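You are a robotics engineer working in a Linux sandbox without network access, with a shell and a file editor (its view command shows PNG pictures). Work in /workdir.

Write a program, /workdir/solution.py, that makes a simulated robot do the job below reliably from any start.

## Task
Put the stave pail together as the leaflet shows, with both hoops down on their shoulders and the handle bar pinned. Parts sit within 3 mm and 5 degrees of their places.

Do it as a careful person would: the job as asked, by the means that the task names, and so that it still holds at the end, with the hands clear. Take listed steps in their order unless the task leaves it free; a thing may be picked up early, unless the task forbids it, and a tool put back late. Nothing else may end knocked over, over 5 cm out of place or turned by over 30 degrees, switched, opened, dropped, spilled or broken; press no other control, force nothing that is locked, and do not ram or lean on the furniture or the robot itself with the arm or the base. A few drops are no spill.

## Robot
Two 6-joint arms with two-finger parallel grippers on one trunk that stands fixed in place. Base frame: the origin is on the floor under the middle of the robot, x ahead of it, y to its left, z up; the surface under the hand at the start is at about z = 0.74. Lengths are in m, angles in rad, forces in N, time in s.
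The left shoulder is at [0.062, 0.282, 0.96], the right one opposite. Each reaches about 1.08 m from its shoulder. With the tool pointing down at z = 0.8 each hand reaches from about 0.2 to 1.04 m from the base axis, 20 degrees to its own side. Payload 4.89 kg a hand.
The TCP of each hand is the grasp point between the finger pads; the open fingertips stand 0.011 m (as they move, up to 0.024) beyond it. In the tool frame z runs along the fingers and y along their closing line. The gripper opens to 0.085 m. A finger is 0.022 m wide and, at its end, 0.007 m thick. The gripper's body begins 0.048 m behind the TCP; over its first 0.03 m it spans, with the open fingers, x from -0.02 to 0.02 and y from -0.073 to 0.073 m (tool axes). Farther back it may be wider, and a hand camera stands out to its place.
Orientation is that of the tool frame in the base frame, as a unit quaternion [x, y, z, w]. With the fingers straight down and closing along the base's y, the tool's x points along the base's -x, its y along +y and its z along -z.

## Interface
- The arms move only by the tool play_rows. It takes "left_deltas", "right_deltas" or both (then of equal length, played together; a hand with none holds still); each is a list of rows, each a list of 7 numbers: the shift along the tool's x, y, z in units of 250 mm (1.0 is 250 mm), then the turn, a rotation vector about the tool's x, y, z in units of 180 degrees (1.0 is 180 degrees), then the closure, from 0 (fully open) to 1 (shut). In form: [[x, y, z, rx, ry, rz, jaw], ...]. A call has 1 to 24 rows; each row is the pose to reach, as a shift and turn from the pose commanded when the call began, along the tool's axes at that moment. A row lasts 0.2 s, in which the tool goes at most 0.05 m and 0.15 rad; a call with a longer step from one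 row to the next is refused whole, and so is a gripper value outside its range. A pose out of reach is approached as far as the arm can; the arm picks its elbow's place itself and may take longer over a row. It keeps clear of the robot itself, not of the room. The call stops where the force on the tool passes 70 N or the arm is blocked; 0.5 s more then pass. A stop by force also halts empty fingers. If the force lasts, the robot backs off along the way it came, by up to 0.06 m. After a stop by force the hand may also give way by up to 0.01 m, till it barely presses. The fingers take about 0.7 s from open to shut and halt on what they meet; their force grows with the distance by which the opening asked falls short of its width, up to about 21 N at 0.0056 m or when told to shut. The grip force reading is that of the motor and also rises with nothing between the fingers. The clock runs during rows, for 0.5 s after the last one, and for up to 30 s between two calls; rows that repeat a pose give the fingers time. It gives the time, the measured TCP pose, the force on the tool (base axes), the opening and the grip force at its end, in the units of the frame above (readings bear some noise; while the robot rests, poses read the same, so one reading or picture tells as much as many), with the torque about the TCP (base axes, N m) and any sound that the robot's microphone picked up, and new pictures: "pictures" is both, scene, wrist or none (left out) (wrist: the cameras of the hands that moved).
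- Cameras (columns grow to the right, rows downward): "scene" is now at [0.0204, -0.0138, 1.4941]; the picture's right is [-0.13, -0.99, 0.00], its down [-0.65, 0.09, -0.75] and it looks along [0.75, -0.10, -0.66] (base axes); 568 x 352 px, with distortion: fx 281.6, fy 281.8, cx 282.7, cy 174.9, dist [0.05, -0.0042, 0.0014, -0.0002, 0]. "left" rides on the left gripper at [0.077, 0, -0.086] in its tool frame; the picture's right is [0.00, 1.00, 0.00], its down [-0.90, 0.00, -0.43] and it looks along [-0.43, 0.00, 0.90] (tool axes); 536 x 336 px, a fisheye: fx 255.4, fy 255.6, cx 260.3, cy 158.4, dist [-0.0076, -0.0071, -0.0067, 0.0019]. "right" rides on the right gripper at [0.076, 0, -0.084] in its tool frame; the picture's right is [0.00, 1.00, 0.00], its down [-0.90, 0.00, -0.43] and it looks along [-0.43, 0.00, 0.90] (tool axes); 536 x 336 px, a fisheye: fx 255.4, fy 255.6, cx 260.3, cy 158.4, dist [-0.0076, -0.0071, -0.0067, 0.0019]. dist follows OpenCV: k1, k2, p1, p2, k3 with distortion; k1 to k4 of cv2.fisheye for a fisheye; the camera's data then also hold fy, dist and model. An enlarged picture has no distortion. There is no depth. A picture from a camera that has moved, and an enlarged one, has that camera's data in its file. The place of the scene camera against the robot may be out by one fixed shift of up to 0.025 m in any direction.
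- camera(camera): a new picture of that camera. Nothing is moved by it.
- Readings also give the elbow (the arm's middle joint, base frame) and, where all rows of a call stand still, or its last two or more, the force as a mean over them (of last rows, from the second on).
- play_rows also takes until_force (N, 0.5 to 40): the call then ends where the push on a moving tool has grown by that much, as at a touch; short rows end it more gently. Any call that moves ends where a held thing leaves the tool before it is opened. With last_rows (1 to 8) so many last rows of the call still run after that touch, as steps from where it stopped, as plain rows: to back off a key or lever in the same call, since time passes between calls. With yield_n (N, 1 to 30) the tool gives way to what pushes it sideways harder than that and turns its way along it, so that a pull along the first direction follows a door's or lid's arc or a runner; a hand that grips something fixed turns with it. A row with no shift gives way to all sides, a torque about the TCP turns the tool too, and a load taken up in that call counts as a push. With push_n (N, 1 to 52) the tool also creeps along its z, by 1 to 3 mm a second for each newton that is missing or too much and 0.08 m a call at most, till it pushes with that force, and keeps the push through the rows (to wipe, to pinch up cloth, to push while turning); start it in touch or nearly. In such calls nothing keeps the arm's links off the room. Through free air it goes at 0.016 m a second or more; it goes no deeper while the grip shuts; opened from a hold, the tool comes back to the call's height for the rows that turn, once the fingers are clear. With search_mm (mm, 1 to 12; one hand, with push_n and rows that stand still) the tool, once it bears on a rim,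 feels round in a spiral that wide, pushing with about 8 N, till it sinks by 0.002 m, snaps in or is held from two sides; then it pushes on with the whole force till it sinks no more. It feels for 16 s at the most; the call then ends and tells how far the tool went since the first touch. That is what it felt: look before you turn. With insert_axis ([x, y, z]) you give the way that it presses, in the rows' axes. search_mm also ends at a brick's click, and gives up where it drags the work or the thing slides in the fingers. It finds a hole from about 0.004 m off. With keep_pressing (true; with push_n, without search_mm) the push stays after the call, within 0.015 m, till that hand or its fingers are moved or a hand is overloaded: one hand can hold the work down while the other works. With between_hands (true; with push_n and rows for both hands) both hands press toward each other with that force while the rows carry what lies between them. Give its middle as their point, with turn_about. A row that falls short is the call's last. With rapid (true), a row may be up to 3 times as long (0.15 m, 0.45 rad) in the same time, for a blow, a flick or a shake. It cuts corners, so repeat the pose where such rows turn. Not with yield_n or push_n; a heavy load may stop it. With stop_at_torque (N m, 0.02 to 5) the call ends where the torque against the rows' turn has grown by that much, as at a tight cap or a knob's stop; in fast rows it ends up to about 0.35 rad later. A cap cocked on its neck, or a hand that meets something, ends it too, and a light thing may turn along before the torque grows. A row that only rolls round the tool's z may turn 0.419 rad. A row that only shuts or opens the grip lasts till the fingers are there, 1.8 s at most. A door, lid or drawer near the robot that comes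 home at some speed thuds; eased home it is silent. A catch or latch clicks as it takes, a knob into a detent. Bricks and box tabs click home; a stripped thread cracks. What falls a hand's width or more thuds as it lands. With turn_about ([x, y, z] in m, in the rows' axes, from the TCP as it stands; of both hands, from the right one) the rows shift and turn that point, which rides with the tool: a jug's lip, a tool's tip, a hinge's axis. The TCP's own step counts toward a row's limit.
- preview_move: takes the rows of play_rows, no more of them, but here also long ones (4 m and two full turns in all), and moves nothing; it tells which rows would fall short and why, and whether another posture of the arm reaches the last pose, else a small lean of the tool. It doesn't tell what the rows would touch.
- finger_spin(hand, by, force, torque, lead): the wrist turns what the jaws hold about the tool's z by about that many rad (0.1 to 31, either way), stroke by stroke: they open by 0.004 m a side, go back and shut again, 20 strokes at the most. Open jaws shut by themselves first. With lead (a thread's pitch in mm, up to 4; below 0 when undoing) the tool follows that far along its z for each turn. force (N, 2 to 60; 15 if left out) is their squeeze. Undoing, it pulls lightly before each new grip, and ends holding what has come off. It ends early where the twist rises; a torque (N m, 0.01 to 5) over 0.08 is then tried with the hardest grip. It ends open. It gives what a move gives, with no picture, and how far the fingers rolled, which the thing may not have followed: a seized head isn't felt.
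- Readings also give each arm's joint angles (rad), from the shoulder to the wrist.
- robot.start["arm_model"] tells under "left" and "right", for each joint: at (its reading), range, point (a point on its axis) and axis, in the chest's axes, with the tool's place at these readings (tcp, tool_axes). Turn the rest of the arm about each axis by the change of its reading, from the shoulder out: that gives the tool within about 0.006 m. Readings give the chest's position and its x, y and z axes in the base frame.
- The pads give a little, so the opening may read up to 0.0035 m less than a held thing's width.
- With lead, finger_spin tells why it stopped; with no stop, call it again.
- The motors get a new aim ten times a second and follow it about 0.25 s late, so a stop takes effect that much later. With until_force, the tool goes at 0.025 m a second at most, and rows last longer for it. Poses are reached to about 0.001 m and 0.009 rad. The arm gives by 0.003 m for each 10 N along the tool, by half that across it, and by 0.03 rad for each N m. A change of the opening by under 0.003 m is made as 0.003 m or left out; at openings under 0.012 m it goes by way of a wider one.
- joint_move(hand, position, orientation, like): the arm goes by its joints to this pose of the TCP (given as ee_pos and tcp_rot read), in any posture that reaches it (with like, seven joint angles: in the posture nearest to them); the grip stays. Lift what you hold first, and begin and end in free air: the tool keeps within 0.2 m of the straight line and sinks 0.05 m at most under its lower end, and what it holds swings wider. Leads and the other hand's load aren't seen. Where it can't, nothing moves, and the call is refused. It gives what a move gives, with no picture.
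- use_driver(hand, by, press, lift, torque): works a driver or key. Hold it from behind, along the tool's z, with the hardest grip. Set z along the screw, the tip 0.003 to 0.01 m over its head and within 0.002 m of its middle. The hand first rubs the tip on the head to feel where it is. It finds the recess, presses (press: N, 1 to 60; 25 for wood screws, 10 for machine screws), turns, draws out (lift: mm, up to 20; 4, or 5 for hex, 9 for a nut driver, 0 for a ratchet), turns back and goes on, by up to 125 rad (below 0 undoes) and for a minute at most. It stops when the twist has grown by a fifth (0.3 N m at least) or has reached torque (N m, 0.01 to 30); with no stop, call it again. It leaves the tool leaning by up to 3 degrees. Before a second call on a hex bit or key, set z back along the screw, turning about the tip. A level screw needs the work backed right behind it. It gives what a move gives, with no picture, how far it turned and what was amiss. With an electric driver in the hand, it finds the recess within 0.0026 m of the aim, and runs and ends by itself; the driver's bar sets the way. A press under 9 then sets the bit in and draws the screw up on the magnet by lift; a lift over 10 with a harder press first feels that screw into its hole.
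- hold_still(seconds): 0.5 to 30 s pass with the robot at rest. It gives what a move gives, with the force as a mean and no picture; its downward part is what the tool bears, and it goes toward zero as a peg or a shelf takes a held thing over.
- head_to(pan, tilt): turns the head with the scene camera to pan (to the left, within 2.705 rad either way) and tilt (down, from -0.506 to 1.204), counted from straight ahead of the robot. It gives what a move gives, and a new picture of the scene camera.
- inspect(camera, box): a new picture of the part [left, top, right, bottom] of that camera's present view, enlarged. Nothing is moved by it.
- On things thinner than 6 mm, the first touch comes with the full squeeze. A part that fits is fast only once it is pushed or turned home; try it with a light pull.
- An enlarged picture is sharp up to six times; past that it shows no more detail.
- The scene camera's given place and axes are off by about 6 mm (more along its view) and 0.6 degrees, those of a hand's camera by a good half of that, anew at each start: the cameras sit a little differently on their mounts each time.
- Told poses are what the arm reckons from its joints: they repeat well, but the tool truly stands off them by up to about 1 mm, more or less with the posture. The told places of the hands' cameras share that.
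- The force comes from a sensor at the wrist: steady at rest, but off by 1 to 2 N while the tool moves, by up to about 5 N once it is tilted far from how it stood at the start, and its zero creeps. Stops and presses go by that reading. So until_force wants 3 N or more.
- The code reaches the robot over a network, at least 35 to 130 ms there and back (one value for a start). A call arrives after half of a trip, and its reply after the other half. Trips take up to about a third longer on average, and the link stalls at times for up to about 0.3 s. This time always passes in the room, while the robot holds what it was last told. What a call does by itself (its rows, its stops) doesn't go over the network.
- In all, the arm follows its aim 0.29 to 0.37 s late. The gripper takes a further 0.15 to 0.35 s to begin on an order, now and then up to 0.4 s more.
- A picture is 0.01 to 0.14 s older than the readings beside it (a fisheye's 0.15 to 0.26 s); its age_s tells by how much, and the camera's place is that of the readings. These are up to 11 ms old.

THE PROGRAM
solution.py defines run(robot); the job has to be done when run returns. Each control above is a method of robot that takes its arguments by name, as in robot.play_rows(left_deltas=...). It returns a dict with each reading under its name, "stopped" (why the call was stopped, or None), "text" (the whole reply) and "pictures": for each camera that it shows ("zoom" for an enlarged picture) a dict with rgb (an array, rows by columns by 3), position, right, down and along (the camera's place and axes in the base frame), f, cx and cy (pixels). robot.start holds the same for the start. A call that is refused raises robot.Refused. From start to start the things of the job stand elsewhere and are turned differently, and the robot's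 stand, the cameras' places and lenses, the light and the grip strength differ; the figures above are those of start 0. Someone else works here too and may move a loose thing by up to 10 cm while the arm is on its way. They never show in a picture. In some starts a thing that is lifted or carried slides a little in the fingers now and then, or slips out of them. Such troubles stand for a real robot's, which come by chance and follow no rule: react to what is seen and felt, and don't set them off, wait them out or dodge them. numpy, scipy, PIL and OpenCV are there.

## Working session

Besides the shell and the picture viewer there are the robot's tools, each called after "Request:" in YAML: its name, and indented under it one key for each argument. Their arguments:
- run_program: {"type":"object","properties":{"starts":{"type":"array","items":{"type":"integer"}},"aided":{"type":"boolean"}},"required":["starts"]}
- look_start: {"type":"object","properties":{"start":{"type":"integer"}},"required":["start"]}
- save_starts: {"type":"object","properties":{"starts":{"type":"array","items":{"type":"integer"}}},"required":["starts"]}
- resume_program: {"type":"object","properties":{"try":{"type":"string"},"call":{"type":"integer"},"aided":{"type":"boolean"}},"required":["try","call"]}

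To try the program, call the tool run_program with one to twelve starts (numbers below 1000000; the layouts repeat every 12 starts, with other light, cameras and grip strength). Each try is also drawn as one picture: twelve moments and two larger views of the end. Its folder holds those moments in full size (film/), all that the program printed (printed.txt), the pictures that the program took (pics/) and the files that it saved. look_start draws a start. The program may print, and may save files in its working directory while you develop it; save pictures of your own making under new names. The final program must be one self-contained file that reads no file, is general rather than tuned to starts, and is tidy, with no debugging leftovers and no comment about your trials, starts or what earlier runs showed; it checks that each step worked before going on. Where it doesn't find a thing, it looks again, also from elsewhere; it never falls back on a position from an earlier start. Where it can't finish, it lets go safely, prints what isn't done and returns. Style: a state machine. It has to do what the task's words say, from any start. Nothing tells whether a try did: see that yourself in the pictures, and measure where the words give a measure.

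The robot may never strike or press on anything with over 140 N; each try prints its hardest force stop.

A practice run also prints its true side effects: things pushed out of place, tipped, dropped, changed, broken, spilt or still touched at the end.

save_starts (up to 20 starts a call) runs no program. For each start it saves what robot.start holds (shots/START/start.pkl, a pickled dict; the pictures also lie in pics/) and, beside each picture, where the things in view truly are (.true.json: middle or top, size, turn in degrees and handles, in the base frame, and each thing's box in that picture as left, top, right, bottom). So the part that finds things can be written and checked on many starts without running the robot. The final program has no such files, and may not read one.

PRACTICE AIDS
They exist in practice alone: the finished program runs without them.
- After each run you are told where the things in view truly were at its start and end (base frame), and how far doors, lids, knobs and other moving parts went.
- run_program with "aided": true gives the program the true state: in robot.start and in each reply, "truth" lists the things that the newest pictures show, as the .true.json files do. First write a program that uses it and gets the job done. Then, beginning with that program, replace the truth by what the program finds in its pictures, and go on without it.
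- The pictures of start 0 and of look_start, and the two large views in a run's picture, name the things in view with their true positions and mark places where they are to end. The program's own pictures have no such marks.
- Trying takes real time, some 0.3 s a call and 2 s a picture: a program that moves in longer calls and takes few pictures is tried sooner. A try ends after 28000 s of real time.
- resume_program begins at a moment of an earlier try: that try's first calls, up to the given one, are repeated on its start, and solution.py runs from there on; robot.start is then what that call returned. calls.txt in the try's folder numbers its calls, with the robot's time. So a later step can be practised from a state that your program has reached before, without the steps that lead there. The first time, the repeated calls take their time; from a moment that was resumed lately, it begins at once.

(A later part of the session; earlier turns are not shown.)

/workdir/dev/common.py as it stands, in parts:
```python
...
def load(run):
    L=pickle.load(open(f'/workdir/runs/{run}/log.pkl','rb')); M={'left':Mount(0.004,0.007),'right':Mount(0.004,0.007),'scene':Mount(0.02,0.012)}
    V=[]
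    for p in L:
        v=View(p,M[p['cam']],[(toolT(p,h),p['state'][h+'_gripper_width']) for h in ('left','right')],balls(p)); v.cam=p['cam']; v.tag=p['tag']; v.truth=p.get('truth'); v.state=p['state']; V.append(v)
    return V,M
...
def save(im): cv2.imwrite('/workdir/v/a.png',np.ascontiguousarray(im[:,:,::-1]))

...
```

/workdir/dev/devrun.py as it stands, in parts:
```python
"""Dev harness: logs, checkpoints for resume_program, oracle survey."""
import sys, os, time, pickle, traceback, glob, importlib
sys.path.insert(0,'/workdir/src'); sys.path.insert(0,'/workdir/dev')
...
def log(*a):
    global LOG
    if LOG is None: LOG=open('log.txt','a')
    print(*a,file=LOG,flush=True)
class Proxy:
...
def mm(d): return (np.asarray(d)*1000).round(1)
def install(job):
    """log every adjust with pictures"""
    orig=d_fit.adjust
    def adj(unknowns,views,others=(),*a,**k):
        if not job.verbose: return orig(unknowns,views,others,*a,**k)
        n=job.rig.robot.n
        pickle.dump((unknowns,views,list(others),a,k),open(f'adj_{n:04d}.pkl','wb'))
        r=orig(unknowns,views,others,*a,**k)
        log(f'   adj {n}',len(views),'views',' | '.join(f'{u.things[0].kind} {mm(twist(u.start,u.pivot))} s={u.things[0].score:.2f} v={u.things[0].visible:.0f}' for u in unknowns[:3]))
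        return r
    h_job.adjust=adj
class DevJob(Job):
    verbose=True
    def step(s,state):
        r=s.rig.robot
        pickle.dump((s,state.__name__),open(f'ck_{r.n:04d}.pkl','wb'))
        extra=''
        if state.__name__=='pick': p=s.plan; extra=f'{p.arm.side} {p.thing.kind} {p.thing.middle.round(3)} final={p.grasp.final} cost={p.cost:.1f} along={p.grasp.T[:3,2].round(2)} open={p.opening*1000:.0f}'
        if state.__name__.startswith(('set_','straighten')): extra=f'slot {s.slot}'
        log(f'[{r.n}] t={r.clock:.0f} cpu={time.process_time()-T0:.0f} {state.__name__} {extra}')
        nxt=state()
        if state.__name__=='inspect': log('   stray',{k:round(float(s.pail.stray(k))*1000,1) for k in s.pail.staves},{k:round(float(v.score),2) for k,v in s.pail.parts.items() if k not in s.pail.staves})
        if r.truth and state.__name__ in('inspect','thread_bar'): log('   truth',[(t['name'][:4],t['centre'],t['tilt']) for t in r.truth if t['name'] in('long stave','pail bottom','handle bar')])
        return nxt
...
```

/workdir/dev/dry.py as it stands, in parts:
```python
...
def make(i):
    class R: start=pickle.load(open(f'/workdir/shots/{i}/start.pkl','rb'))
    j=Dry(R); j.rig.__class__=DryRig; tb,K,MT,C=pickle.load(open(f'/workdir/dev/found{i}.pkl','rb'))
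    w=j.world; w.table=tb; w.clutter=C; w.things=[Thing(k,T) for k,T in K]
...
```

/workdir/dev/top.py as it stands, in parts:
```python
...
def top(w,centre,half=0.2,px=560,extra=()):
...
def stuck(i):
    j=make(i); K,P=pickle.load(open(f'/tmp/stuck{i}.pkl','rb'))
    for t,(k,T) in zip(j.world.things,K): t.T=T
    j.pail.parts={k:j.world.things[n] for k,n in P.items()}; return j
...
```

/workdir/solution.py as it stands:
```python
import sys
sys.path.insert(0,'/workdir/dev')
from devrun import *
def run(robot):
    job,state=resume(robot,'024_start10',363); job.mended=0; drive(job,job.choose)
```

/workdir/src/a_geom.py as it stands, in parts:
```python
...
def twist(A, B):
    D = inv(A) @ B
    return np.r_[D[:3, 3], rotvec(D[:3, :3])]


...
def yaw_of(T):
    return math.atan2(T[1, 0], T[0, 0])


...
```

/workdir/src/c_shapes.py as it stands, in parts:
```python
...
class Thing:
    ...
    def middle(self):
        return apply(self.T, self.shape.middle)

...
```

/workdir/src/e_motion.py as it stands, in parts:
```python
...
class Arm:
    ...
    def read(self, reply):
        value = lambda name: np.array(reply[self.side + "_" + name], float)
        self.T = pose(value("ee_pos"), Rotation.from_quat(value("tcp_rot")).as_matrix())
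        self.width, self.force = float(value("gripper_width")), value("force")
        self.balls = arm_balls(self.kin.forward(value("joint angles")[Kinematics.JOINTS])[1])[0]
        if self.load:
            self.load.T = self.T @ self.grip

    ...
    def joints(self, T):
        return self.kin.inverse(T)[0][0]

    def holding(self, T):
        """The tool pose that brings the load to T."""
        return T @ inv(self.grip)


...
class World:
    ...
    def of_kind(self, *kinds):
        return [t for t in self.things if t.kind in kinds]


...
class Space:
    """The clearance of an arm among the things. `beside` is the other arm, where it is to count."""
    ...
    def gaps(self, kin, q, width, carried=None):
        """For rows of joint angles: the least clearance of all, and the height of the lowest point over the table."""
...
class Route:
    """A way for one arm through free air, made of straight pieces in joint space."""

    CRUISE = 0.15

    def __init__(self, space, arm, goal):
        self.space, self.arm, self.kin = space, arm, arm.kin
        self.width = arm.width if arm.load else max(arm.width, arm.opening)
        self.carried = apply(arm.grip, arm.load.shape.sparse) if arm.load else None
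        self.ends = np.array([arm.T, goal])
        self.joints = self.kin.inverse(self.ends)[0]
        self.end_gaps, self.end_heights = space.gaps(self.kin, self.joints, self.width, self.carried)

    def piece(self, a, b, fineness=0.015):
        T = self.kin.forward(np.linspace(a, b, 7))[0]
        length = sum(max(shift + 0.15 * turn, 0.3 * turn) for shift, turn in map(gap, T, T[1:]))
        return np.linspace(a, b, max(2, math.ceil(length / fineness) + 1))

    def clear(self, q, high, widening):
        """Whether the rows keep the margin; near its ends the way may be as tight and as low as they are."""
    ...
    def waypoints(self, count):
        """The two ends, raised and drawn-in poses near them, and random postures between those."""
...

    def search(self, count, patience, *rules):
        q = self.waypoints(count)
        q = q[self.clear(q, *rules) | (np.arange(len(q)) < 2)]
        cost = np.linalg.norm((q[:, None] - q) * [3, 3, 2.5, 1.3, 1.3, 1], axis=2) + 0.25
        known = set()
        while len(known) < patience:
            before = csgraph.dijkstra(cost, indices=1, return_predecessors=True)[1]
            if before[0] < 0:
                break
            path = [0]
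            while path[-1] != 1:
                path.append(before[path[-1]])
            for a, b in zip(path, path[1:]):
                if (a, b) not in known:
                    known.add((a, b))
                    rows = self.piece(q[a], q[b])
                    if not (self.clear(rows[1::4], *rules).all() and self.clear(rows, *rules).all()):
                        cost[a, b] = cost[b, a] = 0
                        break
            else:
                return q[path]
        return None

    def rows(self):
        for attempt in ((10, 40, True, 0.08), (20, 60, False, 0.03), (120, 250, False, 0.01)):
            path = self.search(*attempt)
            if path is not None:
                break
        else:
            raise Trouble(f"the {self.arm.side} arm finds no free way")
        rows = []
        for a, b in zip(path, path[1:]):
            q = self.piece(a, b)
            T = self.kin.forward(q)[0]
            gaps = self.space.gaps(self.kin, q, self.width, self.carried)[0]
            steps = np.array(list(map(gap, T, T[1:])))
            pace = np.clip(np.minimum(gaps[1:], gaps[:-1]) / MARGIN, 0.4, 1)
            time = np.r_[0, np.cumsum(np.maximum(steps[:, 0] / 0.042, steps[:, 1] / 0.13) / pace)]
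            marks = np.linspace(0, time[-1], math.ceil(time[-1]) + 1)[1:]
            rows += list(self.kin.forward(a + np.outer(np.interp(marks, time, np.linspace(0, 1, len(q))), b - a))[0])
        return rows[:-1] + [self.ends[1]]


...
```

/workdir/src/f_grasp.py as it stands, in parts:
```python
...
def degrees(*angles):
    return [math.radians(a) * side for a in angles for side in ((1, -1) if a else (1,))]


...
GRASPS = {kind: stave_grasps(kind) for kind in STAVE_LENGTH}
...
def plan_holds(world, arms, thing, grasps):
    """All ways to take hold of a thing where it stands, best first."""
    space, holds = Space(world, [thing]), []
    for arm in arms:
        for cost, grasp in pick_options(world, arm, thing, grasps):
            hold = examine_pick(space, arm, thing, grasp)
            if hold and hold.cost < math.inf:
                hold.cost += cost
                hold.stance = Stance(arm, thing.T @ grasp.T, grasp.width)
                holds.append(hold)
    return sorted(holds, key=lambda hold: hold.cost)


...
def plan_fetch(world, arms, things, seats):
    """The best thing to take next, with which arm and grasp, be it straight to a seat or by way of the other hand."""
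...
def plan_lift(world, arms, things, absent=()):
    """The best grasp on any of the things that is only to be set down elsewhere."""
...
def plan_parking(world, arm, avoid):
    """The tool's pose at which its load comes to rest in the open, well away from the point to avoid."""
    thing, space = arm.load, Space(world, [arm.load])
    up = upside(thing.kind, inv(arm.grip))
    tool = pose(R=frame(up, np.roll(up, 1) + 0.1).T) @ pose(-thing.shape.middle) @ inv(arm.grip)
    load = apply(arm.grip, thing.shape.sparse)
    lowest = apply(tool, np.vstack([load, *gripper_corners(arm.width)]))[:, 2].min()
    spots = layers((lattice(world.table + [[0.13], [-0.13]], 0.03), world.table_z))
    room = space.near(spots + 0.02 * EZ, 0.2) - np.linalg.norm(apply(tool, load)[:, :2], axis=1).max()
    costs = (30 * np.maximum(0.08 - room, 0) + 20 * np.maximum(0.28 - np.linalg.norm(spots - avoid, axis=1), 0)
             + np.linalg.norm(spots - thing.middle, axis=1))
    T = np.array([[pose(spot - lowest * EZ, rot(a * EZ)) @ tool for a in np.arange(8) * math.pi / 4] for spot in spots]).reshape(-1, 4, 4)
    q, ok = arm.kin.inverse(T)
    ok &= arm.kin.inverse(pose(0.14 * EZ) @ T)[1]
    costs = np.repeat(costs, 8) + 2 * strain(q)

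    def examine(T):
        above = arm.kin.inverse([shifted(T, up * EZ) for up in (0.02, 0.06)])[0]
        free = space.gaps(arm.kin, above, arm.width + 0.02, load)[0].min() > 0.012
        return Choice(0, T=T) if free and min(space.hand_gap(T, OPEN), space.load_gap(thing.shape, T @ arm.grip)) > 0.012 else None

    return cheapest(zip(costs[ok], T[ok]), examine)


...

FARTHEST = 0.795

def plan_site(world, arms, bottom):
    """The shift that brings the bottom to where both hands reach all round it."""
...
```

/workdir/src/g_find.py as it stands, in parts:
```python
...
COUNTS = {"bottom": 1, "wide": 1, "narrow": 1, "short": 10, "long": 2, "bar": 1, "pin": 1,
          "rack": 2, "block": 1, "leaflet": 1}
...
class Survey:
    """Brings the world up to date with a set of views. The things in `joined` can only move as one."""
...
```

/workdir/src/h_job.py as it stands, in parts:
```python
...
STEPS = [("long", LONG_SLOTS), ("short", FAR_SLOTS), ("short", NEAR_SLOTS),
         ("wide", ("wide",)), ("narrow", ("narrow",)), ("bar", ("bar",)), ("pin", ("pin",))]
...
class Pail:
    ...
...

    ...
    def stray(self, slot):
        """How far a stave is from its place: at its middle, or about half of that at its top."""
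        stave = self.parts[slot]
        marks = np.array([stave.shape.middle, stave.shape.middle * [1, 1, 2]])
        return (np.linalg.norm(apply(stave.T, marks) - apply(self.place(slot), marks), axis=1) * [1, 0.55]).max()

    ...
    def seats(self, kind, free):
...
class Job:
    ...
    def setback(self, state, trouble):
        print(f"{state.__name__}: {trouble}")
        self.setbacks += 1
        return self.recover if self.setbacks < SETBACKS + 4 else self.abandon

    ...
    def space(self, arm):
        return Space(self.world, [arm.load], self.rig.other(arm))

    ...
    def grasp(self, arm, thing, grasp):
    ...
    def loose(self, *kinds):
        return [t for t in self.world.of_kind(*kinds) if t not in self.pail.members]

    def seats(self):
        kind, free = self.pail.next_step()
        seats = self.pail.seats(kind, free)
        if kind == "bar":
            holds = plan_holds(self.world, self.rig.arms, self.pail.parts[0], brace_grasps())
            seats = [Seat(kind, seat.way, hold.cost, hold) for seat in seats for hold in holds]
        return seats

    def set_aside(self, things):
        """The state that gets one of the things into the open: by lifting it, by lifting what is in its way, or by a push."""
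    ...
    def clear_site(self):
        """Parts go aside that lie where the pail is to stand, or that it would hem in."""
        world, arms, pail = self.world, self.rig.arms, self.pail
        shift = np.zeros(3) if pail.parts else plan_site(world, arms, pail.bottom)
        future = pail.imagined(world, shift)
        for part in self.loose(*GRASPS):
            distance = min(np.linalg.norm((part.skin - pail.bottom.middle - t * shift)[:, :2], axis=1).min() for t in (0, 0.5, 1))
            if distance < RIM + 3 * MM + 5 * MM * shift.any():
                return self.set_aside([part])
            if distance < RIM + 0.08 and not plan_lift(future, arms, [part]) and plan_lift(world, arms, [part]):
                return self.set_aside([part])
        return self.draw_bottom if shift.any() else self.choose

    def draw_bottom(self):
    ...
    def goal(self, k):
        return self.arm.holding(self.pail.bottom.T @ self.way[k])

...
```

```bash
            if min(ahead.hand_gap(shifted(hold.stance.T, t * shift), 0.015) for t in (0.5, 1)) > 4 * MM:
                self.arm, hold.opening = hold.arm, 11 * MM
                self.make_room(hold.arm)
                self.take_hold(hold)
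                self.rig.feel(hold.arm, shifted(hold.arm.T, shift), force=12)
                self.release(hold.arm)
                return self.inspect
        return self.choose

    def choose(self):
        kind, _ = self.pail.next_step()
        if not kind:
            return self.finish
        if not self.loose(kind):
            raise Trouble(f"no {NAMES[kind]} is found")
        seats = self.seats()
        if not seats:
            raise Trouble(f"there is no way to fit the {NAMES[kind]}")
        self.plan, self.after_parking = plan_fetch(self.world, self.rig.arms, self.loose(kind), seats), None
        if self.plan:
            return self.pick
        self.setbacks += 0.5
        return self.set_aside(self.loose(kind)) if self.setbacks <= SETBACKS else self.finish

    def pick(self):
        arm, thing, grasp = self.plan.arm, self.plan.thing, self.plan.grasp
        self.arm = arm
        self.make_room(arm)
        arm.opening = self.plan.opening
        T = thing.T @ grasp.T
        self.travel(arm, self.stand_off(arm, T, -T[:3, 2], (0.05, 0.08, 0.11, 0.14)))
        self.measure_loose(arm, thing)
        thing.misses.append(thing.T @ grasp.T)
        if gap(thing.T @ grasp.T, T)[0] > 5 * MM:
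            thing.misses.pop()
            return self.clear_site
        self.grasp(arm, thing, grasp)
        self.rig.withdraw(arm, self.stand_off(arm, arm.T, EZ, (0.03, 0.06, 0.1, 0.14)))
        self.measure_load(arm)
        return self.park if self.after_parking else self.carry if grasp.final else self.hand_over

    def park(self):
        arm, thing = self.arm, self.arm.load
        self.make_room(arm)
        parking = plan_parking(self.world, arm, self.pail.bottom.middle)
        if not parking:
            raise Trouble(f"there is no room to set the {NAMES[thing.kind]} down")
        self.travel(arm, shifted(parking.T, 0.05 * EZ))
        self.rig.slide(arm, shifted(parking.T, 0.025 * EZ))
        self.rig.feel(arm, shifted(parking.T, -2 * MM * EZ))
        self.release(arm, 0.02)
        thing.T = shifted(thing.T, (self.world.table_z - thing.skin[:, 2].min()) * EZ)
        if self.after_parking != self.survey:
            self.measure_loose(arm, thing)
        return self.after_parking

    def shove(self):
        arm, T = self.plan.arm, self.plan.T
        self.make_room(arm)
        self.rig.set_jaws(arm, 0.0)
        self.travel(arm, self.stand_off(arm, T, EZ, (0.06, 0.1, 0.14)))
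        self.rig.slide(arm, shifted(T, 0.04 * EZ))
        if self.rig.feel(arm, T):
            raise Trouble(f"the fingers met something behind the {NAMES[self.plan.thing.kind]}")
        self.rig.feel(arm, shifted(T, self.plan.shift), force=6)
        clear = shifted(arm.T, -4 * MM * unit(self.plan.shift))
        self.world.things.remove(self.plan.thing)
        self.rig.withdraw(arm, clear, self.stand_off(arm, clear, EZ, (0.06, 0.1, 0.14)))
        return self.survey

    def hand_over(self):
        giver, taker, thing = self.arm, self.rig.other(self.arm), self.arm.load
        x = self.world.table[0, 0] + 0.15
        places = [np.array([x, self.pail.bottom.T[1, 3] + y, self.world.table_z + 0.28]) for y in (-0.17, 0.17)]
        relay = plan_relay(self.world, giver, taker, self.seats(), places)
        if not relay:
            raise Trouble(f"there is no way to hand the {NAMES[thing.kind]} over")
        self.travel(giver, giver.holding(relay.held))
        taker.opening = relay.grasp.width + 20 * MM
        self.travel(taker, backed(thing.T @ relay.grasp.T, 0.06))
        self.measure_load(giver)
        self.grasp(taker, thing, relay.grasp)
        taker.trail, giver.load, self.arm = [], None, taker
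        self.rig.set_jaws(giver, giver.width + 12 * MM)
        self.rig.withdraw(giver, backed(giver.T, 0.06))
        self.make_room(taker)
        self.measure_load(taker)
        return self.carry

    def carry(self):
        arm = self.arm
        seating = plan_seat(Space(self.world, [arm.load]), arm, arm.load.shape, inv(arm.grip), arm.width, self.seats())
        if not seating:
            raise Trouble(f"the {NAMES[arm.load.kind]} can't be fitted as it is held")
        self.way = inv(self.pail.bottom.T) @ seating.seat.way
        self.slot, self.helper = seating.seat.name, seating.seat.helper
        self.travel(arm, arm.holding(seating.seat.way[0]))
        self.measure_load(arm, with_pail=True)
        return {"wide": self.lay_hoop, "narrow": self.lay_hoop, "bar": self.thread_bar, "pin": self.set_pin}.get(self.slot, self.set_stave)

    def goal(self, k):
        return self.arm.holding(self.pail.bottom.T @ self.way[k])

    def set_stave(self):
        arm, stave = self.arm, self.arm.load
        self.rig.slide(arm, self.goal(0), step=0.01)
        self.rig.feel(arm, self.goal(1), shifted(self.goal(2), -2 * MM * EZ), force=6)
        if stave.T[2, 3] - self.pail.place(self.slot)[2, 3] > 2.5 * MM:
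            raise Trouble("the stave stops short of the groove's floor")
        return self.let_go()

    def let_go(self, play=RELEASE):
        part = self.arm.load
        self.pail.parts[self.slot] = part
        self.release(self.arm, play)
        part.T = self.pail.place(self.slot) if self.slot not in ("bar", "pin") else part.T
        return self.inspect

    def inspect(self):
        pail = self.pail
        self.measure_pail(self.look(self.arm, pail.points[::4] if "wide" in pail.parts else pail.landmarks("short"), pail.points))
        for part in pail.parts.values():
            if part.score < FAINT and part.visible > 60:
                raise Trouble(f"a {NAMES[part.kind]} is not in its place")
        if len(pail.parts) > self.progress:
            self.progress, self.setbacks = len(pail.parts), 0
        self.slot = max(pail.staves, key=pail.stray, default=None)
        if pail.staves and pail.stray(self.slot) > (ASTRAY if pail.between_steps else ASKEW) and self.mendings < MENDINGS:
            self.mendings += 1
            return self.spread if self.slot in LONG_SLOTS and "wide" in pail.parts else self.straighten
        return self.choose

    def straighten(self):
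        stave = self.pail.parts[self.slot]
        holds = plan_holds(self.world, self.rig.arms, stave, crown_grasps(stave.kind))
        if not holds:
            return self.choose
        self.arm = holds[0].arm
        self.make_room(self.arm)
        self.take_hold(holds[0])
        self.set_upright(self.arm)
        return self.let_go()

    def spread(self):
        """Under the hoops one long stave follows the other, so both are set upright together."""
        holds = [plan_holds(self.world, self.rig.arms, self.pail.parts[slot], brace_grasps()) for slot in LONG_SLOTS]
        pairs = [(a, b) for a, b in itertools.product(*holds) if a.stance.leaves_room(b.arm, b.stance.T, OPEN, 0.012)]
        if not pairs:
            return self.straighten
        pair = min(pairs, key=lambda pair: pair[0].cost + pair[1].cost)
        self.make_room(pair[0].arm)
        for hold in pair:
            self.take_hold(hold)
        for arm in self.rig.arms:
            self.set_upright(arm)
        for arm in self.rig.arms:
            self.release(arm)
        return self.inspect

    def lay_hoop(self):
        arm = self.arm
        self.rig.slide(arm, self.goal(0), step=0.01)
        if self.rig.feel(arm, self.goal(1)):
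            raise Trouble("the hoop meets the long staves")
        self.measure_load(arm, with_pail=True)
        if self.rig.feel(arm, self.goal(1), self.goal(2)):
            raise Trouble("the hoop meets the short staves")
        return self.let_go(37 * MM)

    def thread_bar(self):
        arm, helper = self.arm, self.helper.arm
        self.take_hold(self.helper)
        self.set_upright(helper)
        self.rig.slide(arm, self.goal(0), self.goal(1), step=0.01)
        stave = helper.load
        views = self.look(arm, np.vstack([arm.load.skin[::20], stave.skin[::40]]), self.pail.points)
        rest = [t for t in self.pail.members if t is not stave]
        adjust([self.held(arm), Unknown([stave], LEANING, stave.T), Unknown(rest, NUDGED)], views, self.world.things, FINE, "jitter")
        for hand in (arm, helper):
            hand.grip = inv(hand.T) @ hand.load.T
        lined_up = self.pail.bar_pose() @ inv(self.pail.place("bar"))
        way = [lined_up @ self.goal(k) for k in (1, 2)]
        self.rig.slide(arm, way[0], step=0.005)
        if self.rig.feel(arm, way[1], force=9) and gap(arm.T, way[1])[0] > 2 * MM:
            raise Trouble("the bar sticks")
        self.let_go()
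        self.release(helper)
        return self.inspect

    def set_pin(self):
        arm, pin = self.arm, self.arm.load
        self.rig.slide(arm, self.goal(0), self.goal(1), step=0.01)
        self.measure_load(arm, with_pail=True)
        self.rig.feel(arm, self.goal(1), shifted(self.goal(2), -1 * MM * EZ), force=4)
        if pin.T[2, 3] - self.pail.place("pin")[2, 3] > 2.5 * MM:
            raise Trouble("the pin stops short")
        return self.let_go()

    def recover(self):
        """Back out the way the hands came, let go of the pail, and put down what is still held."""
        members = self.pail.members if self.pail else []
        for arm in sorted(self.rig.arms, key=lambda arm: (arm.load is not None) + (arm.load in members)):
            if arm.load in members:
                self.release(arm)
            elif arm.trail:
                self.rig.withdraw(arm, *arm.trail[::-1])
        for arm in self.rig.arms:
            if arm.load and (self.find_load(arm, self.look(arm, arm.load.skin[::20])) or arm.width > 4 * MM):
                self.arm, self.after_parking = arm, self.survey
                return self.park
            if arm.load:
                self.world.things.remove(arm.load)
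                arm.load = None
        return self.survey

    def finish(self):
        self.go_home()
        return self.report()

    def abandon(self):
        """Lower what is held till it rests, let go and rise."""
        for arm in self.rig.arms:
            with contextlib.suppress(Trouble):
                if arm.load:
                    self.rig.feel(arm, shifted(arm.T, (self.world.table_z - arm.load.skin[:, 2].min()) * EZ))
                    self.rig.set_jaws(arm, arm.width + RELEASE)
                self.rig.feel(arm, shifted(arm.T, max(0.0, self.world.table_z + TALLEST - arm.T[2, 3]) * EZ), force=10)
        return self.report()

    def report(self):
        missing = [NAMES[kind] for kind, slots in STEPS for slot in slots if not self.pail or slot not in self.pail.parts]
        askew = [NAMES[part.kind] for slot, part in self.pail.staves.items() if self.pail.stray(slot) > ASKEW] if self.pail else []
        if missing or askew:
            print(f"Not done. Not fitted: {', '.join(missing) or 'none'}. Askew: {', '.join(askew) or 'none'}.")
        else:
            print("The pail is together.")


def run(robot):
    Job(robot).run()
E
python - <<'E'
p='/workdir/src/h_job.py'; s=open(p).read()
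s=s[:s.index("# ------------------------------------------------------------- state machine")]+open('/tmp/h_tail.py').read()
s=s.replace('''STAVE_TOP = FLOOR''','''NAMES = {"bottom": "bottom", "short": "short stave", "long": "long stave", "wide": "wide hoop", "narrow": "narrow hoop",
         "bar": "handle bar", "pin": "pin"}
STAVE_TOP = FLOOR''',1)
s=s.replace('''        self.bottom = bottom
        self.parts = {}
''','''        bottom.T = pose(bottom.T[:3, 3], rot(wrap(yaw_of(bottom.T), FACET) * EZ))
        self.bottom = bottom
        self.parts = {}

    def take_stock(self, world):
        """Count as fitted just those things that are at a place in the pail."""
        self.parts = {}
        for kind, slots in STEPS[:-1]:
            for slot, thing in itertools.product(slots, world.of_kind(kind)):
                off = thing.middle - apply(self.place(slot), thing.shape.middle)
                if np.linalg.norm(off * [1, 1, 0.1 if kind in HOOPS else 1]) < 8 * MM and (kind not in STAVE_LENGTH or gap(thing.T, self.place(slot))[1] < 0.2):
                    self.parts[slot] = thing
        for pin in world.of_kind("pin") if "bar" in self.parts else []:
            if gap(pin.T, self.place("pin"))[0] < 5 * MM:
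                self.parts["pin"] = pin

    def imagined(self, world, shift):
        """The world without its loose parts, and with all staves in the bottom that has moved by the shift."""
        future = copy.copy(world)
        future.things = [t for t in world.things if t.kind not in NAMES] + [self.bottom.at(shifted(self.bottom.T, shift))]
        future.things += [Thing(kind, shifted(self.place(slot), shift)) for kind, slots in STEPS[:3] for slot in slots]
        return future

    @property
    def score(self):
        """How well the last pictures bore the pail out as a whole."""
        return sum(t.score * t.visible for t in self.members) / (sum(t.visible for t in self.members) + 1)

    @property
    def between_steps(self):
        return len(self.parts) in itertools.accumulate(len(slots) for _, slots in STEPS)
''')
s=s.replace("+ 1.0 * (not any(p and p.kind == \"long\" for p in beside))","+ 1.0 * (not any(p and p.kind == \"long\" for p in beside))\n        cost += 0.7 * (not any(beside))")
open(p,'w').write(s)
p='/workdir/src/a_geom.py'; s=open(p).read()
s=s.replace("import functools\n","import contextlib\nimport copy\nimport functools\n",1)
s=s.replace('''def axis_turns(''','''def lattice(rectangle, step):
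    """Points in x and y that fill a rectangle, given by its least and greatest corner."""
    return np.mgrid[tuple(slice(low, high, step) for low, high in np.transpose(rectangle))].reshape(2, -1).T


def axis_turns(''')
open(p,'w').write(s)
p='/workdir/src/f_grasp.py'; s=open(p).read()
s=s.replace("layers((np.mgrid[tuple(slice(a + 0.13, b - 0.13, 0.03) for a, b in world.table.T)].reshape(2, -1).T, world.table_z))","layers((lattice(world.table + [[0.13], [-0.13]], 0.03), world.table_z))")
open(p,'w').write(s)
p='/workdir/src/d_fit.py'; s=open(p).read()
s=s.replace("COARSE, FINE =","FIXED = (1e-6,) * 6\nCOARSE, FINE =")
open(p,'w').write(s)
p='/workdir/src/g_find.py'; s=open(p).read()
s=s.replace("(1e-7,) * 6","FIXED")
open(p,'w').write(s)
p='/workdir/dev/dry.py'; s=open(p).read()
s=s.replace("def grasp(s,arm,thing,grasp,T,*a): s.rig.slide(arm,T); arm.opening=0; arm.width=grasp.width","def grasp(s,arm,thing,grasp): s.rig.slide(arm,thing.T@grasp.T); arm.opening=0; arm.width=grasp.width; arm.load,arm.grip=thing,inv(grasp.T)\n    def survey(s):\n        t=s.plan.thing; t.T=shifted(t.T,s.plan.shift); s.world.things.append(t); return s.clear_site")
s=s.replace("b=w.of_kind('bottom')[0]; b.T=b.T@turned(EZ*(wrap(yaw_of(b.T),FACET)-yaw_of(b.T))); j.pail=Pail(b); return j","j.pail=Pail(w.of_kind('bottom')[0]); return j")
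s=s.replace("st=j.choose; out=[]","st=j.clear_site; out=['']")
s=s.replace("if n=='choose' and st.__name__=='pick'","if n in('choose','clear_site') and st.__name__=='pick'").replace("not in('pick','carry'","not in('clear_site','pick','carry'")
s=s.replace("def inspect(s): return s.choose","def inspect(s): s.setbacks=0; return s.choose\n    def report(s): pass")
open(p,'w').write(s)
E
cd dev; time ./dryall
```

```text
0  Lp0.1/park Ll1.7 Rl6.9/hand Rs0.4 Ls0.4 Ls1.1 Rs1.1 Ls1.5 Ls0.4 Ls0.5 Ls1.1 Rs5.4/hand Rs6.8/hand Lw0.8 Rn0.8 Lb1.0 Lp0.1/park Lp0.3/park Lp0.5/park Lp0.1/park Lp0.2/park Lp1.6 cpu 67 motion 457
1  Ls0.0/park Ls0.0/park/draw Rl1.7 Ll6.0/hand Ls0.5 Rs0.6 Ls1.1 Rs1.1 Rs2.1 Rs0.4 Ls0.4 Ls1.7 Rs1.9 Rs1.1(choose 14s)/park Rs1.5/park Rs1.5/park Rs3.5/park Rs4.6/park Rs6.1/hand Lw0.8 Rn0.8 Lb1.1 Rp0.9 cpu 89 motion 456
2 /draw Ll1.7 Ll8.7/hand Rs0.3 Rs0.4 Rs1.0 Rs1.1 Rs1.5 Ls0.4 Ls0.4 Ls1.1 Ls1.1 Rs2.1 !! carry: the right arm finds no free way cpu 47 motion 227
3  Rs0.0/park Ll0.5/park Rb0.0/park/draw Ll5.9/hand Rl8.0/hand Ls0.4 Rs0.5 Ls1.1 Rs1.1 Ls1.5 Ls0.4 Ls0.4 Rs1.3 Ls1.9 Ls6.4/hand Lw0.8 Rn0.8 Rb4.9/hand !! carry: the handle bar can't be fitted as it is held cpu 79 motion 407
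4 /draw Ll6.4/hand(choose 9s)/shov/surv Rl7.4/hand Rs0.4 Ls0.5 Rs1.1 Rs1.1 Ls1.5 Rs0.3 Ls0.4 Rs1.1 Ls1.3 Rs2.1 Rw0.8 Rn0.8 Lb1.1 Rp1.7 cpu 82 motion 385
5  Ll6.6/hand Ll6.7/hand Rs0.4 Ls0.4 Ls1.1 Ls1.1 Ls1.5 Rs0.3 Ls0.4 Rs1.0 Rs1.1 Rs1.5 Lw0.8 Rn0.8 Rb5.0/hand !! carry: the handle bar can't be fitted as it is held cpu 40 motion 287
6  Ll3.5/park !! clear_site: the short stave can't be reached cpu 4 motion 16
7  Lp0.1/park/draw Rl6.6/hand Ll8.2/hand Rs0.4 Ls0.5 Rs1.1 Ls1.1 Ls1.5 Ls0.4 Rs0.4 Ls1.1 Rs2.1 Rs7.1/hand Rw0.8 Rn0.8 Rb5.0/hand !! carry: the handle bar can't be fitted as it is held cpu 70 motion 367
8  Rl1.7 Ll6.4/hand Rs0.4 Ls0.4 Ls1.1 Ls1.1 Ls1.5 Rs0.4 Ls0.4 Rs1.1 Rs1.2 Rs5.6/hand Lw0.8 Rn0.8 Lb2.0 Rp1.0 cpu 59 motion 341
9 /draw Rl6.0/hand Ll6.1/hand Ls0.4 Ls0.4 Rs1.1 Ls1.1 Rs1.5 Ls0.4 Rs0.4 Ls1.4 Ls1.5 Rs7.6/hand Lw0.8 Rn0.8 Rb5.3/hand Rp3.4 cpu 59 motion 405
10  Ll1.9 Rl6.2/hand Rs0.4 Ls0.4 Ls1.1 Rs1.1 Ls1.5 Ls0.4 Rs0.4 Ls1.1 Ls1.1 Ls2.1 Lw0.8 Rn0.8 Lb1.1 Lp2.5(carry 8s) cpu 71 motion 338
11 /draw Rl6.3/hand Ll7.2/hand Ls0.4 Rs0.4 Ls1.1 Ls1.1 Rs1.5 Rs0.3 Ls0.4 Rs1.1 Ls1.1 Ls1.5 Lw0.8 Rn0.8 Rb5.0/hand !! carry: the handle bar can't be fitted as it is held cpu 61 motion 326
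real	6m46.005s
user	12m4.137s
sys	0m0.636s
```

```bash
cd /workdir/dev; export OMP_NUM_THREADS=1 OPENBLAS_NUM_THREADS=1; cat > t19.py <<'E'
from dry import *
for i in range(12):
    j=make(i); b=j.pail.bottom
    print(i,b.middle[:2].round(3),'yaw',round(math.degrees(yaw_of(b.T))),[round(float(np.linalg.norm((b.middle-a.base)[:2])),3) for a in j.rig.arms],j.world.table.round(2).ravel(),j.rig.arms[0].base.round(3),plan_site(j.world,j.rig.arms,b).round(3), 'pin',j.world.of_kind('pin')[0].middle[:2].round(2))
E
python t19.py; python top.py 2,6
```

```text
0 [0.66  0.021] yaw 0 [0.72, 0.745] [ 0.42 -0.62  1.1   0.68] [0.06 0.42 0.96] [-0.  0.  0.] pin [ 0.81 -0.03]
1 [0.834 0.037] yaw 3 [0.864, 0.899] [ 0.56 -0.62  1.25  0.67] [0.06 0.42 0.96] [-0.069 -0.04   0.   ] pin [0.57 0.01]
2 [0.682 0.1  ] yaw -11 [0.699, 0.811] [ 0.46 -0.57  1.16  0.72] [0.06 0.42 0.96] [-0.029  0.008  0.   ] pin [ 0.55 -0.13]
3 [0.76  0.071] yaw 0 [0.782, 0.855] [ 0.51 -0.57  1.2   0.72] [0.06 0.42 0.96] [-0.052 -0.03   0.   ] pin [ 0.84 -0.03]
4 [ 0.753 -0.016] yaw -8 [0.818, 0.802] [ 0.52 -0.66  1.2   0.62] [0.06 0.42 0.96] [-0.026  0.015  0.   ] pin [ 0.65 -0.17]
5 [0.707 0.024] yaw -5 [0.758, 0.785] [ 0.41 -0.62  1.1   0.66] [0.06 0.42 0.96] [-0.  0.  0.] pin [0.44 0.15]
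6 [0.66  0.043] yaw 12 [0.709, 0.758] [ 0.46 -0.62  1.16  0.68] [0.06 0.42 0.96] [-0.  0.  0.] pin [ 0.63 -0.08]
7 [0.814 0.014] yaw -12 [0.857, 0.87] [ 0.5  -0.62  1.21  0.68] [0.06 0.42 0.96] [-0.077 -0.021  0.   ] pin [0.65 0.02]
8 [0.674 0.077] yaw 4 [0.703, 0.79] [ 0.46 -0.58  1.16  0.73] [0.06 0.42 0.96] [-0.  0.  0.] pin [ 0.53 -0.14]
9 [0.76  0.069] yaw 0 [0.783, 0.854] [ 0.51 -0.57  1.2   0.72] [0.06 0.42 0.96] [-0.052 -0.03   0.   ] pin [ 0.81 -0.04]
10 [0.69  0.018] yaw -2 [0.747, 0.767] [ 0.46 -0.62  1.16  0.67] [0.06 0.42 0.96] [-0.  0.  0.] pin [0.81 0.03]
11 [0.71 0.07] yaw 0 [0.738, 0.814] [ 0.46 -0.57  1.16  0.73] [0.06 0.42 0.96] [-0.03  0.    0.  ] pin [0.49 0.2 ]
2 short [2] [0.65 0.11] [([0.88, -0.048, 0.83], np.float64(0.0), np.False_)]
6 long [0, 6] [0.66 0.04] [([0.615, -0.344, 0.753], np.float64(-1.0), np.False_), ([1.01, 0.435, 0.748], np.float64(1.0), np.False_)]
```

```bash
cd /workdir; python - <<'E'
p='src/f_grasp.py'; s=open(p).read()
s=s.replace("FARTHEST = 0.795","FARTHEST = 0.86")
s=s.replace("    space, holds = Space(world, [thing]), []","    space, holds = Space(world, [thing] + [arm.load for arm in arms]), []")
s=s.replace('''             + np.linalg.norm(spots - thing.middle, axis=1))''','''             + 10 * np.maximum(np.linalg.norm((spots - arm.base)[:, :2], axis=1) - 0.66, 0) + np.linalg.norm(spots - thing.middle, axis=1))''')
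open(p,'w').write(s)
p='src/h_job.py'; s=open(p).read()
a=s.index("        for part in self.loose(*GRASPS):\n            distance"); b=s.index("        return self.draw_bottom if shift.any()")
s=s[:a]+'''        for part in self.loose(*GRASPS):
            skin = part.skin - pail.bottom.T[:3, 3]
            distance = np.min([np.linalg.norm((skin - t * shift)[:, :2], axis=1) for t in (0, 0.5, 1)], 0)
            if (distance < RIM + 0.008).any() if shift.any() else (distance[skin[:, 2] > RIM_TOP] < RIM).any():
                return self.set_aside([part])
            if distance.min() < RIM + 0.08 and not plan_lift(future, arms, [part]) and plan_lift(world, arms, [part]):
                return self.set_aside([part])
'''+s[b:]
open(p,'w').write(s)
E
cd dev; cp /tmp/stuck2.pkl /tmp/stuck2_keep.pkl; cat > t20.py <<'E'
from top import *
import e_motion
j=make(2); f_old=plan_site
import f_grasp; f_grasp.FARTHEST=0.795
st=j.clear_site
try:
    while st: n=st.__name__; st=st()
except Trouble as e:
    arm=j.arm; goal=arm.holding(j.pail.bottom.T@j.way[0]); r=Route(j.space(arm),arm,goal)
    print(e,r.joints.round(2),r.end_gaps,r.end_heights,goal.round(2),arm.T.round(2))
    q=r.waypoints(20); print(len(q),r.clear(q,False,0.03).sum())
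    rows=r.piece(*r.joints); print(r.space.gaps(r.kin,rows,r.width,r.carried)[0].round(3))
    pickle.dump((j.world.things,),open('/tmp/x.pkl','wb')) if 0 else 0
    for k in (0,1):
        print(k,[bool(r.clear(r.piece(r.joints[k],x),False,0.01).all()) for x in q[2:40]])
E
OMP_NUM_THREADS=1 python t20.py & OMP_NUM_THREADS=1 python dry.py 0,1,6; wait
```

```text
the right arm finds no free way [[ 0.21  1.02  0.75  1.9   1.34  2.11]
 [ 0.69  0.99  0.67  1.4   1.61 -0.16]] [0.025  0.0133] [0.03  0.039] [[-0.64 -0.75 -0.17  0.58]
 [-0.73  0.66 -0.19  0.17]
 [ 0.26  0.   -0.97  0.9 ]
 [ 0.    0.    0.    1.  ]] [[ 0.29  0.95  0.08  0.88]
 [ 0.92 -0.3   0.25 -0.05]
 [ 0.26  0.   -0.97  0.89]
 [ 0.    0.    0.    1.  ]]
57 47
[ 0.025  0.025  0.025  0.025  0.025  0.025  0.025  0.025  0.025  0.025  0.025  0.025  0.025  0.025  0.025  0.025  0.025  0.025  0.025  0.025  0.025  0.025
  0.025  0.025  0.019  0.013  0.007  0.001 -0.002 -0.003 -0.004 -0.004 -0.003 -0.002  0.     0.     0.001  0.    -0.003 -0.007 -0.009 -0.008 -0.009 -0.008
 -0.009 -0.005 -0.003 -0.001 -0.001 -0.003 -0.001  0.     0.001  0.001  0.006  0.013]
0 [True, True, True, True, True, True, True, True, False, False, False, False, False, False, False, True, True, True, True, True, True, True, True, True, True, False, False, False, False, False, False, False, False, False, True, True, True, True]
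1 [False, False, False, False, False, False, False, False, True, True, True, True, True, True, True, False, False, False, False, False, False, False, False, False, False, False, True, False, True, True, False, False, True, False, False, False, False, False]
0  Lp0.1/park Ll1.7 Rl6.9/hand Rs0.4 Ls0.4 Ls1.1 Rs1.1 Ls1.5 Ls0.4 Ls0.5 Ls1.1 Rs5.4/hand Rs6.8/hand Lw0.8 Rn0.8 Lb1.0 Lp1.4 cpu 46 motion 392
1  Ls0.0/park/draw Rl1.7 Rl6.1/hand Ls0.5 Rs0.7 Ls1.3 Rs1.3 Ls2.3 Ls0.4 Ls0.6 Ls1.7 Rs1.9 Rs1.1(choose 10s)/park Rs6.2/hand Lw0.8 Rn0.8 Lb1.1 Rp0.9 cpu 59 motion 403
6  Rp0.5/park Rl6.0/hand Ll9.2/hand Rs0.4 Rs0.4 Ls1.1 Ls1.1 Rs1.9 Rs0.4 Ls0.4 Rs6.1/hand Ls7.1/hand Ls6.7/hand Lw0.8 Ln0.8 Lb1.1 Rp0.9 cpu 60 motion 398
```

```bash
cd /workdir; python - <<'E'
p='src/e_motion.py'; s=open(p).read()
a=s.index("    def search(self, count"); b=s.index("    def rows(self):")
s=s[:a]+'''    def blocked(self, a, b, rules):
        """A posture on the piece that is not clear, or None."""
        rows = self.piece(a, b)
        for some in (rows[1::4], rows):
            bad = some[~self.clear(some, *rules)]
            if len(bad):
                return bad[len(bad) // 2]
        return None

    def search(self, count, patience, *rules):
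        """Try the shortest chain of waypoints; a blocked piece makes all pieces that pass near there dearer."""
        q = self.waypoints(count)
        q = q[self.clear(q, *rules) | (np.arange(len(q)) < 2)]
        spans = (q - q[:, None]) * self.WEIGHTS
        lengths = np.linalg.norm(spans, axis=2) + 1e-6
        cost, tried = lengths + 0.25, np.eye(len(q), dtype=bool)
        for _ in range(patience):
            before = csgraph.dijkstra(cost, indices=1, return_predecessors=True)[1]
            if before[0] < 0:
                break
            path = [0]
            while path[-1] != 1:
                path.append(before[path[-1]])
            untried = [(a, b) for a, b in zip(path, path[1:]) if not tried[a, b]]
            if not untried:
                return q[path]
            a, b = untried[-1]
            tried[a, b] = tried[b, a] = True
            bad = self.blocked(q[a], q[b], rules)
            if bad is not None:
                to = ((bad - q) * self.WEIGHTS)[:, None]
                share = np.clip((to * spans).sum(2) / lengths ** 2, 0, 1)[..., None]
                cost += ~tried * np.exp(-((to - share * spans) ** 2).sum(2) / 0.1)
                cost[a, b] = cost[b, a] = 0
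        return None

'''+s[b:]
s=s.replace("    CRUISE = 0.15\n","    CRUISE = 0.15\n    WEIGHTS = np.array([3, 3, 2.5, 1.3, 1.3, 1])\n")
s=s.replace("((10, 40, True, 0.08), (20, 60, False, 0.03), (120, 250, False, 0.01))","((10, 60, True, 0.08), (20, 80, False, 0.03), (120, 300, False, 0.01))")
open(p,'w').write(s)
E
cat > build.py <<'E'
"""Joins src/*.py into solution.py"""
import glob,re,sys
parts=[]
for f in sorted(glob.glob('/workdir/src/?_*.py')):
    parts.append(re.sub(r'^from \w+ import \*  # dev\n+','',open(f).read(),flags=re.M).rstrip('\n'))
open(sys.argv[1] if len(sys.argv)>1 else '/workdir/solution.py','w').write('\n\n\n'.join(parts)+'\n')
E
cd dev; OMP_NUM_THREADS=1 python t20.py; time ./dryall
```

```text
0  Lp0.1/park Ll1.7 Rl6.9/hand Rs0.4 Ls0.4 Ls1.1 Rs1.1 Ls1.5 Ls0.4 Ls0.5 Ls1.1 Rs5.4/hand Rs6.8/hand Lw0.8 Rn0.8 Lb1.0 Lp1.4 cpu 33 motion 406
1  Ls0.0/park/draw Rl1.7 Rl6.1/hand Ls0.5 Rs0.7 Ls1.3 Rs1.3 Ls2.3 Ls0.4 Ls0.6 Ls1.7 Rs1.9 Rs1.1(choose 11s)/park Rs6.2/hand Lw0.8 Rn0.8 Lb1.1 Rp0.9 cpu 45 motion 428
2  Ll1.7 Ll8.7/hand Ls0.4 Ls0.4 Rs1.0 Rs1.1 Ls1.5 Ls0.4 Rs0.4 Ls1.1 Ls1.1 Rs2.4 Lw0.8 Rn0.8 Lb1.1 Rp1.3 cpu 29 motion 368
3  Ll0.5/park Ll5.9/hand Rl8.0/hand Ls0.4 Rs0.5 Ls1.1 Ls1.1 Ls1.5 Rs0.4 Ls0.4 Rs1.7 Ls1.9 Ls6.5/hand Lw0.8 Rn0.8 Lb3.4 !! choose: the pin can't be reached cpu 35 motion 398
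4  Ll6.4/hand/shov/surv Rn0.0/park Rl7.3/hand Ls0.5 Rs0.5 Rs1.1 Rs1.1 Ls1.5 Rs0.3 Ls0.4 Rs1.1 Ls1.3 Rs2.1 Rw0.8 Rn0.8 Lb1.1 Rp1.4 cpu 42 motion 401
5  Ll6.6/hand Ll6.7/hand Rs0.4 Ls0.4 Ls1.1 Ls1.1 Ls1.5 Rs0.3 Ls0.4 Rs1.0 Rs1.1 Rs1.5 Lw0.8 Rn0.8 Rb5.0/hand Rp1.3 cpu 31 motion 354
6  Rp0.5/park Rl6.0/hand Ll9.2/hand Rs0.4 Rs0.4 Ls1.1 Ls1.1 Rs1.9 Rs0.4 Ls0.4 Rs6.1/hand Ls7.1/hand Ls6.7/hand Lw0.8 Ln0.8 Lb1.1 Rp0.9 cpu 37 motion 414
7  Lp0.1/park Rl6.6/hand Ll8.2/hand Rs0.6 Ls1.2 Rs1.3 Ls1.4 Rs2.9 Ls0.4 Rs0.4 Ls1.1 Ls1.1 Rs7.1/hand Lw0.8 Rn0.8 Rb5.0/hand Lp1.1 cpu 38 motion 436
8  Rl1.7 Ll6.4/hand Rs0.4 Ls0.4 Ls1.1 Ls1.1 Ls1.5 Rs0.4 Ls0.4 Rs1.1 Rs1.2 Rs5.6/hand Lw0.8 Rn0.8 Lb2.0 Rp1.0 cpu 28 motion 354
9  Rl6.0/hand Ll6.1/hand Ls0.4 Rs0.5 Ls1.1 Ls1.2 Ls1.7 Rs0.4 Ls0.4 Rs1.1 Ls1.5 Rs7.6/hand Lw0.8 Rn0.8 Lb1.1 Rp3.4 cpu 31 motion 410
10  Ll1.9 Rl6.2/hand Rs0.4 Ls0.4 Ls1.1 Rs1.1 Ls1.5 Ls0.4 Rs0.4 Ls1.1 Ls1.1 Ls2.1 Lw0.8 Rn0.8 Lb1.1 Lp2.5 cpu 27 motion 353
11  Rl6.3/hand Ll7.2/hand Ls0.4 Ls0.4 Ls1.1 Ls1.1 Rs1.5 Rs0.4 Ls0.4 Rs1.1 Rs1.1 Ls1.5 Lw0.8 Rn0.8 Rb5.0/hand Lp1.3 cpu 34 motion 385
real	3m36.522s
user	6m48.772s
sys	0m0.555s
```

```bash
cd /workdir; python - <<'E'
p='src/h_job.py'; s=open(p).read()
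s=s.replace("for kind, slots in STEPS[:3] for slot in slots]","for kind, slots in STEPS[:-1] for slot in slots]")
s=s.replace("and with all staves in the bottom that has moved by the shift","and with the pail built on the bottom after it has moved by the shift")
s=s.replace('''            if distance.min() < RIM + 0.08 and not plan_lift(future, arms, [part]) and plan_lift(world, arms, [part]):
                return self.set_aside([part])
''','''            if distance.min() < RIM + 0.08:
                now, later = (plan_lift(setting, arms, [part]) for setting in (world, future))
                if now and (not later or later.cost > now.cost + 3):
                    return self.set_aside([part])
''')
open(p,'w').write(s)
p='dev/devrun.py'; s=open(p).read()
a=s.index("class DevJob"); 
s=s[:a]+'''def compare(job):
    tr=job.rig.robot.truth
    if not tr: return
    K={'pail bottom':'bottom','short stave':'short','long stave':'long','wide hoop':'wide','narrow hoop':'narrow','handle bar':'bar'}; out=[]
    for t in tr:
        if t['name'] not in K: continue
        c=job.world.of_kind(K[t['name']]); e=min([np.linalg.norm(x.middle-t['centre']) for x in c]+[9])
        if e>0.003: out.append((K[t['name']],t['centre'],t['tilt'],round(e*1000)))
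    if out: log('   OFF',out)
class DevJob(Job):
    verbose=True
    def step(s,state):
        r=s.rig.robot
        pickle.dump((s,state.__name__),open(f'ck_{r.n:04d}.pkl','wb'))
        extra=''; n=state.__name__
        if n=='pick': p=s.plan; extra=f'{p.arm.side} {p.thing.kind} {p.thing.middle.round(3)} final={p.grasp.final} cost={p.cost:.1f} along={p.grasp.T[:3,2].round(2)} closing={p.grasp.T[:3,1].round(2)} z={p.grasp.T[2,3]*1000:.0f} open={p.opening*1000:.0f} park={bool(s.after_parking)}'
        if n.startswith(('set_','straighten')): extra=f'slot {s.slot}'
        log(f'[{r.n}] t={r.clock:.0f} cpu={time.process_time()-T0:.0f} {n} {extra}')
        try: nxt=state()
        except Trouble as t:
            log(f'!! TROUBLE [{r.n}] {n}: {t}',[round(a.width*1000,1) for a in s.rig.arms]); compare(s); nxt=s.setback(state,t)
        if n=='survey': log('   found',{k:[round(float(t.score),2) for t in s.world.of_kind(k)] for k in COUNTS},len(s.world.clutter),s.pail and list(s.pail.parts),mm(twist(np.eye(4),s.rig.mounts['scene'].T))); compare(s)
        if n=='inspect': log('   stray',{k:round(float(s.pail.stray(k))*1000,1) for k in s.pail.staves},'min score',min([(round(float(v.score),2),round(v.visible),str(k)) for k,v in s.pail.parts.items() if v.visible>30]+[(1,)]),{k:round(float(v.score),2) for k,v in s.pail.parts.items() if k not in s.pail.staves}); compare(s)
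        if r.truth and n=='inspect' and len(s.pail.parts)>12: log('   truth',[(t['name'][:4],t['centre'],t['tilt']) for t in r.truth if t['name'] in('long stave','pail bottom','handle bar','wide hoop','narrow hoop') and np.linalg.norm(np.array(t['centre'][:2])-s.pail.bottom.middle[:2])<0.09])
        return nxt
def resume(robot,run,call,cls=DevJob):
    job,name=pickle.load(open(f'/workdir/runs/{run}/ck_{call:04d}.pkl','rb'))
    job.__class__=cls; job.rig.robot=Proxy(robot,call)
    return job,getattr(job,name)
def drive(job,state,until=None):
    install(job)
    try:
        while state and not (until and until(job,state)): state=job.step(state)
    except Exception: log(traceback.format_exc()); print(traceback.format_exc()[-300:]); return
    log('END',job.rig.robot.clock)
def fresh(robot,until=None):
    job=DevJob(Proxy(robot)); drive(job,job.survey,until)
'''
s=s.replace("import sys, os,","import os\nfor _k in('OMP_NUM_THREADS','OPENBLAS_NUM_THREADS'): os.environ[_k]='1'\nimport sys, os,")
s=s.replace("    h_job.adjust=adj\n","""    h_job.adjust=adj
    upd=Survey.update
    def update(s):
        pickle.dump((s.world,s.views,s.joined),open(f'survey_{job.rig.robot.n:04d}.pkl','wb')); upd(s)
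    Survey.update=update
""")
open(p,'w').write(s)
E
cat > dev/fresh.py <<'E'
import sys
sys.path.insert(0,'/workdir/dev')
from devrun import *
def run(robot): fresh(robot)
E
cat > dev/sm <<'E'
#!/bin/bash
# sm RUN: short summary of each try
for d in /workdir/runs/$1*/; do echo "== $(basename $d) $(grep -c '^\[' $d/log.txt) states; last: $(grep '^\[\|^END' $d/log.txt | tail -1 | cut -c1-60)"; grep '^!!\|Error\|SOUND\|OFF' $d/log.txt | cut -c1-${3:-190} | head -${2:-12}; done
E
chmod +x dev/sm; cp dev/fresh.py solution.py; cd dev;  OMP_NUM_THREADS=1 python dry.py 3; free -m
```

```text
3  Ll0.5/park Ll5.9/hand Rl8.0/hand Ls0.4 Rs0.5 Ls1.1 Ls1.1 Ls1.5 Rs0.4 Ls0.4 Rs1.7 Ls1.9 Ls6.5/hand Lw0.8 Rn0.8 Lb3.4 !! choose: the pin can't be reached cpu 36 motion 398
               total        used        free      shared  buff/cache   available
Mem:            3984         334        3566          13         305        3650
Swap:              0           0           0
```

```bash
cd /workdir/dev; export OMP_NUM_THREADS=1; cat > t21.py <<'E'
from top import *
j=stuck(3); pin=j.world.of_kind('pin')[0]; print(pin.T.round(3))
fut=j.pail.imagined(j.world,np.zeros(3))
for w in (j.world,fut):
    p=plan_lift(w,j.rig.arms,[pin]); print(p and (p.cost,p.arm.side,p.grasp.T.round(2),p.opening))
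p=plan_fetch(j.world,j.rig.arms,[pin],j.seats()); print(p)
j=make(3); pin=j.world.of_kind('pin')[0]
for ab in ([],j.world.of_kind('short','long')):
    p=plan_lift(j.world,j.rig.arms,[pin],ab); print(p and (p.cost,p.arm.side,p.grasp.T.round(2),p.opening))
save(top(j.world,pin.middle,0.25,700))
E
python t21.py
```

```text
[[-0.003 -0.108 -0.994  0.866]
 [ 0.023  0.994 -0.108 -0.023]
 [ 1.    -0.023 -0.     0.748]
 [ 0.     0.     0.     1.   ]]
None
None
None
None
(np.float64(0.5947493206506986), 'right', array([[-0.26,  0.  , -0.97,  0.02],
       [ 0.  ,  1.  , -0.  ,  0.  ],
       [ 0.97,  0.  , -0.26,  0.05],
       [ 0.  ,  0.  ,  0.  ,  1.  ]]), np.float64(0.0266))
```

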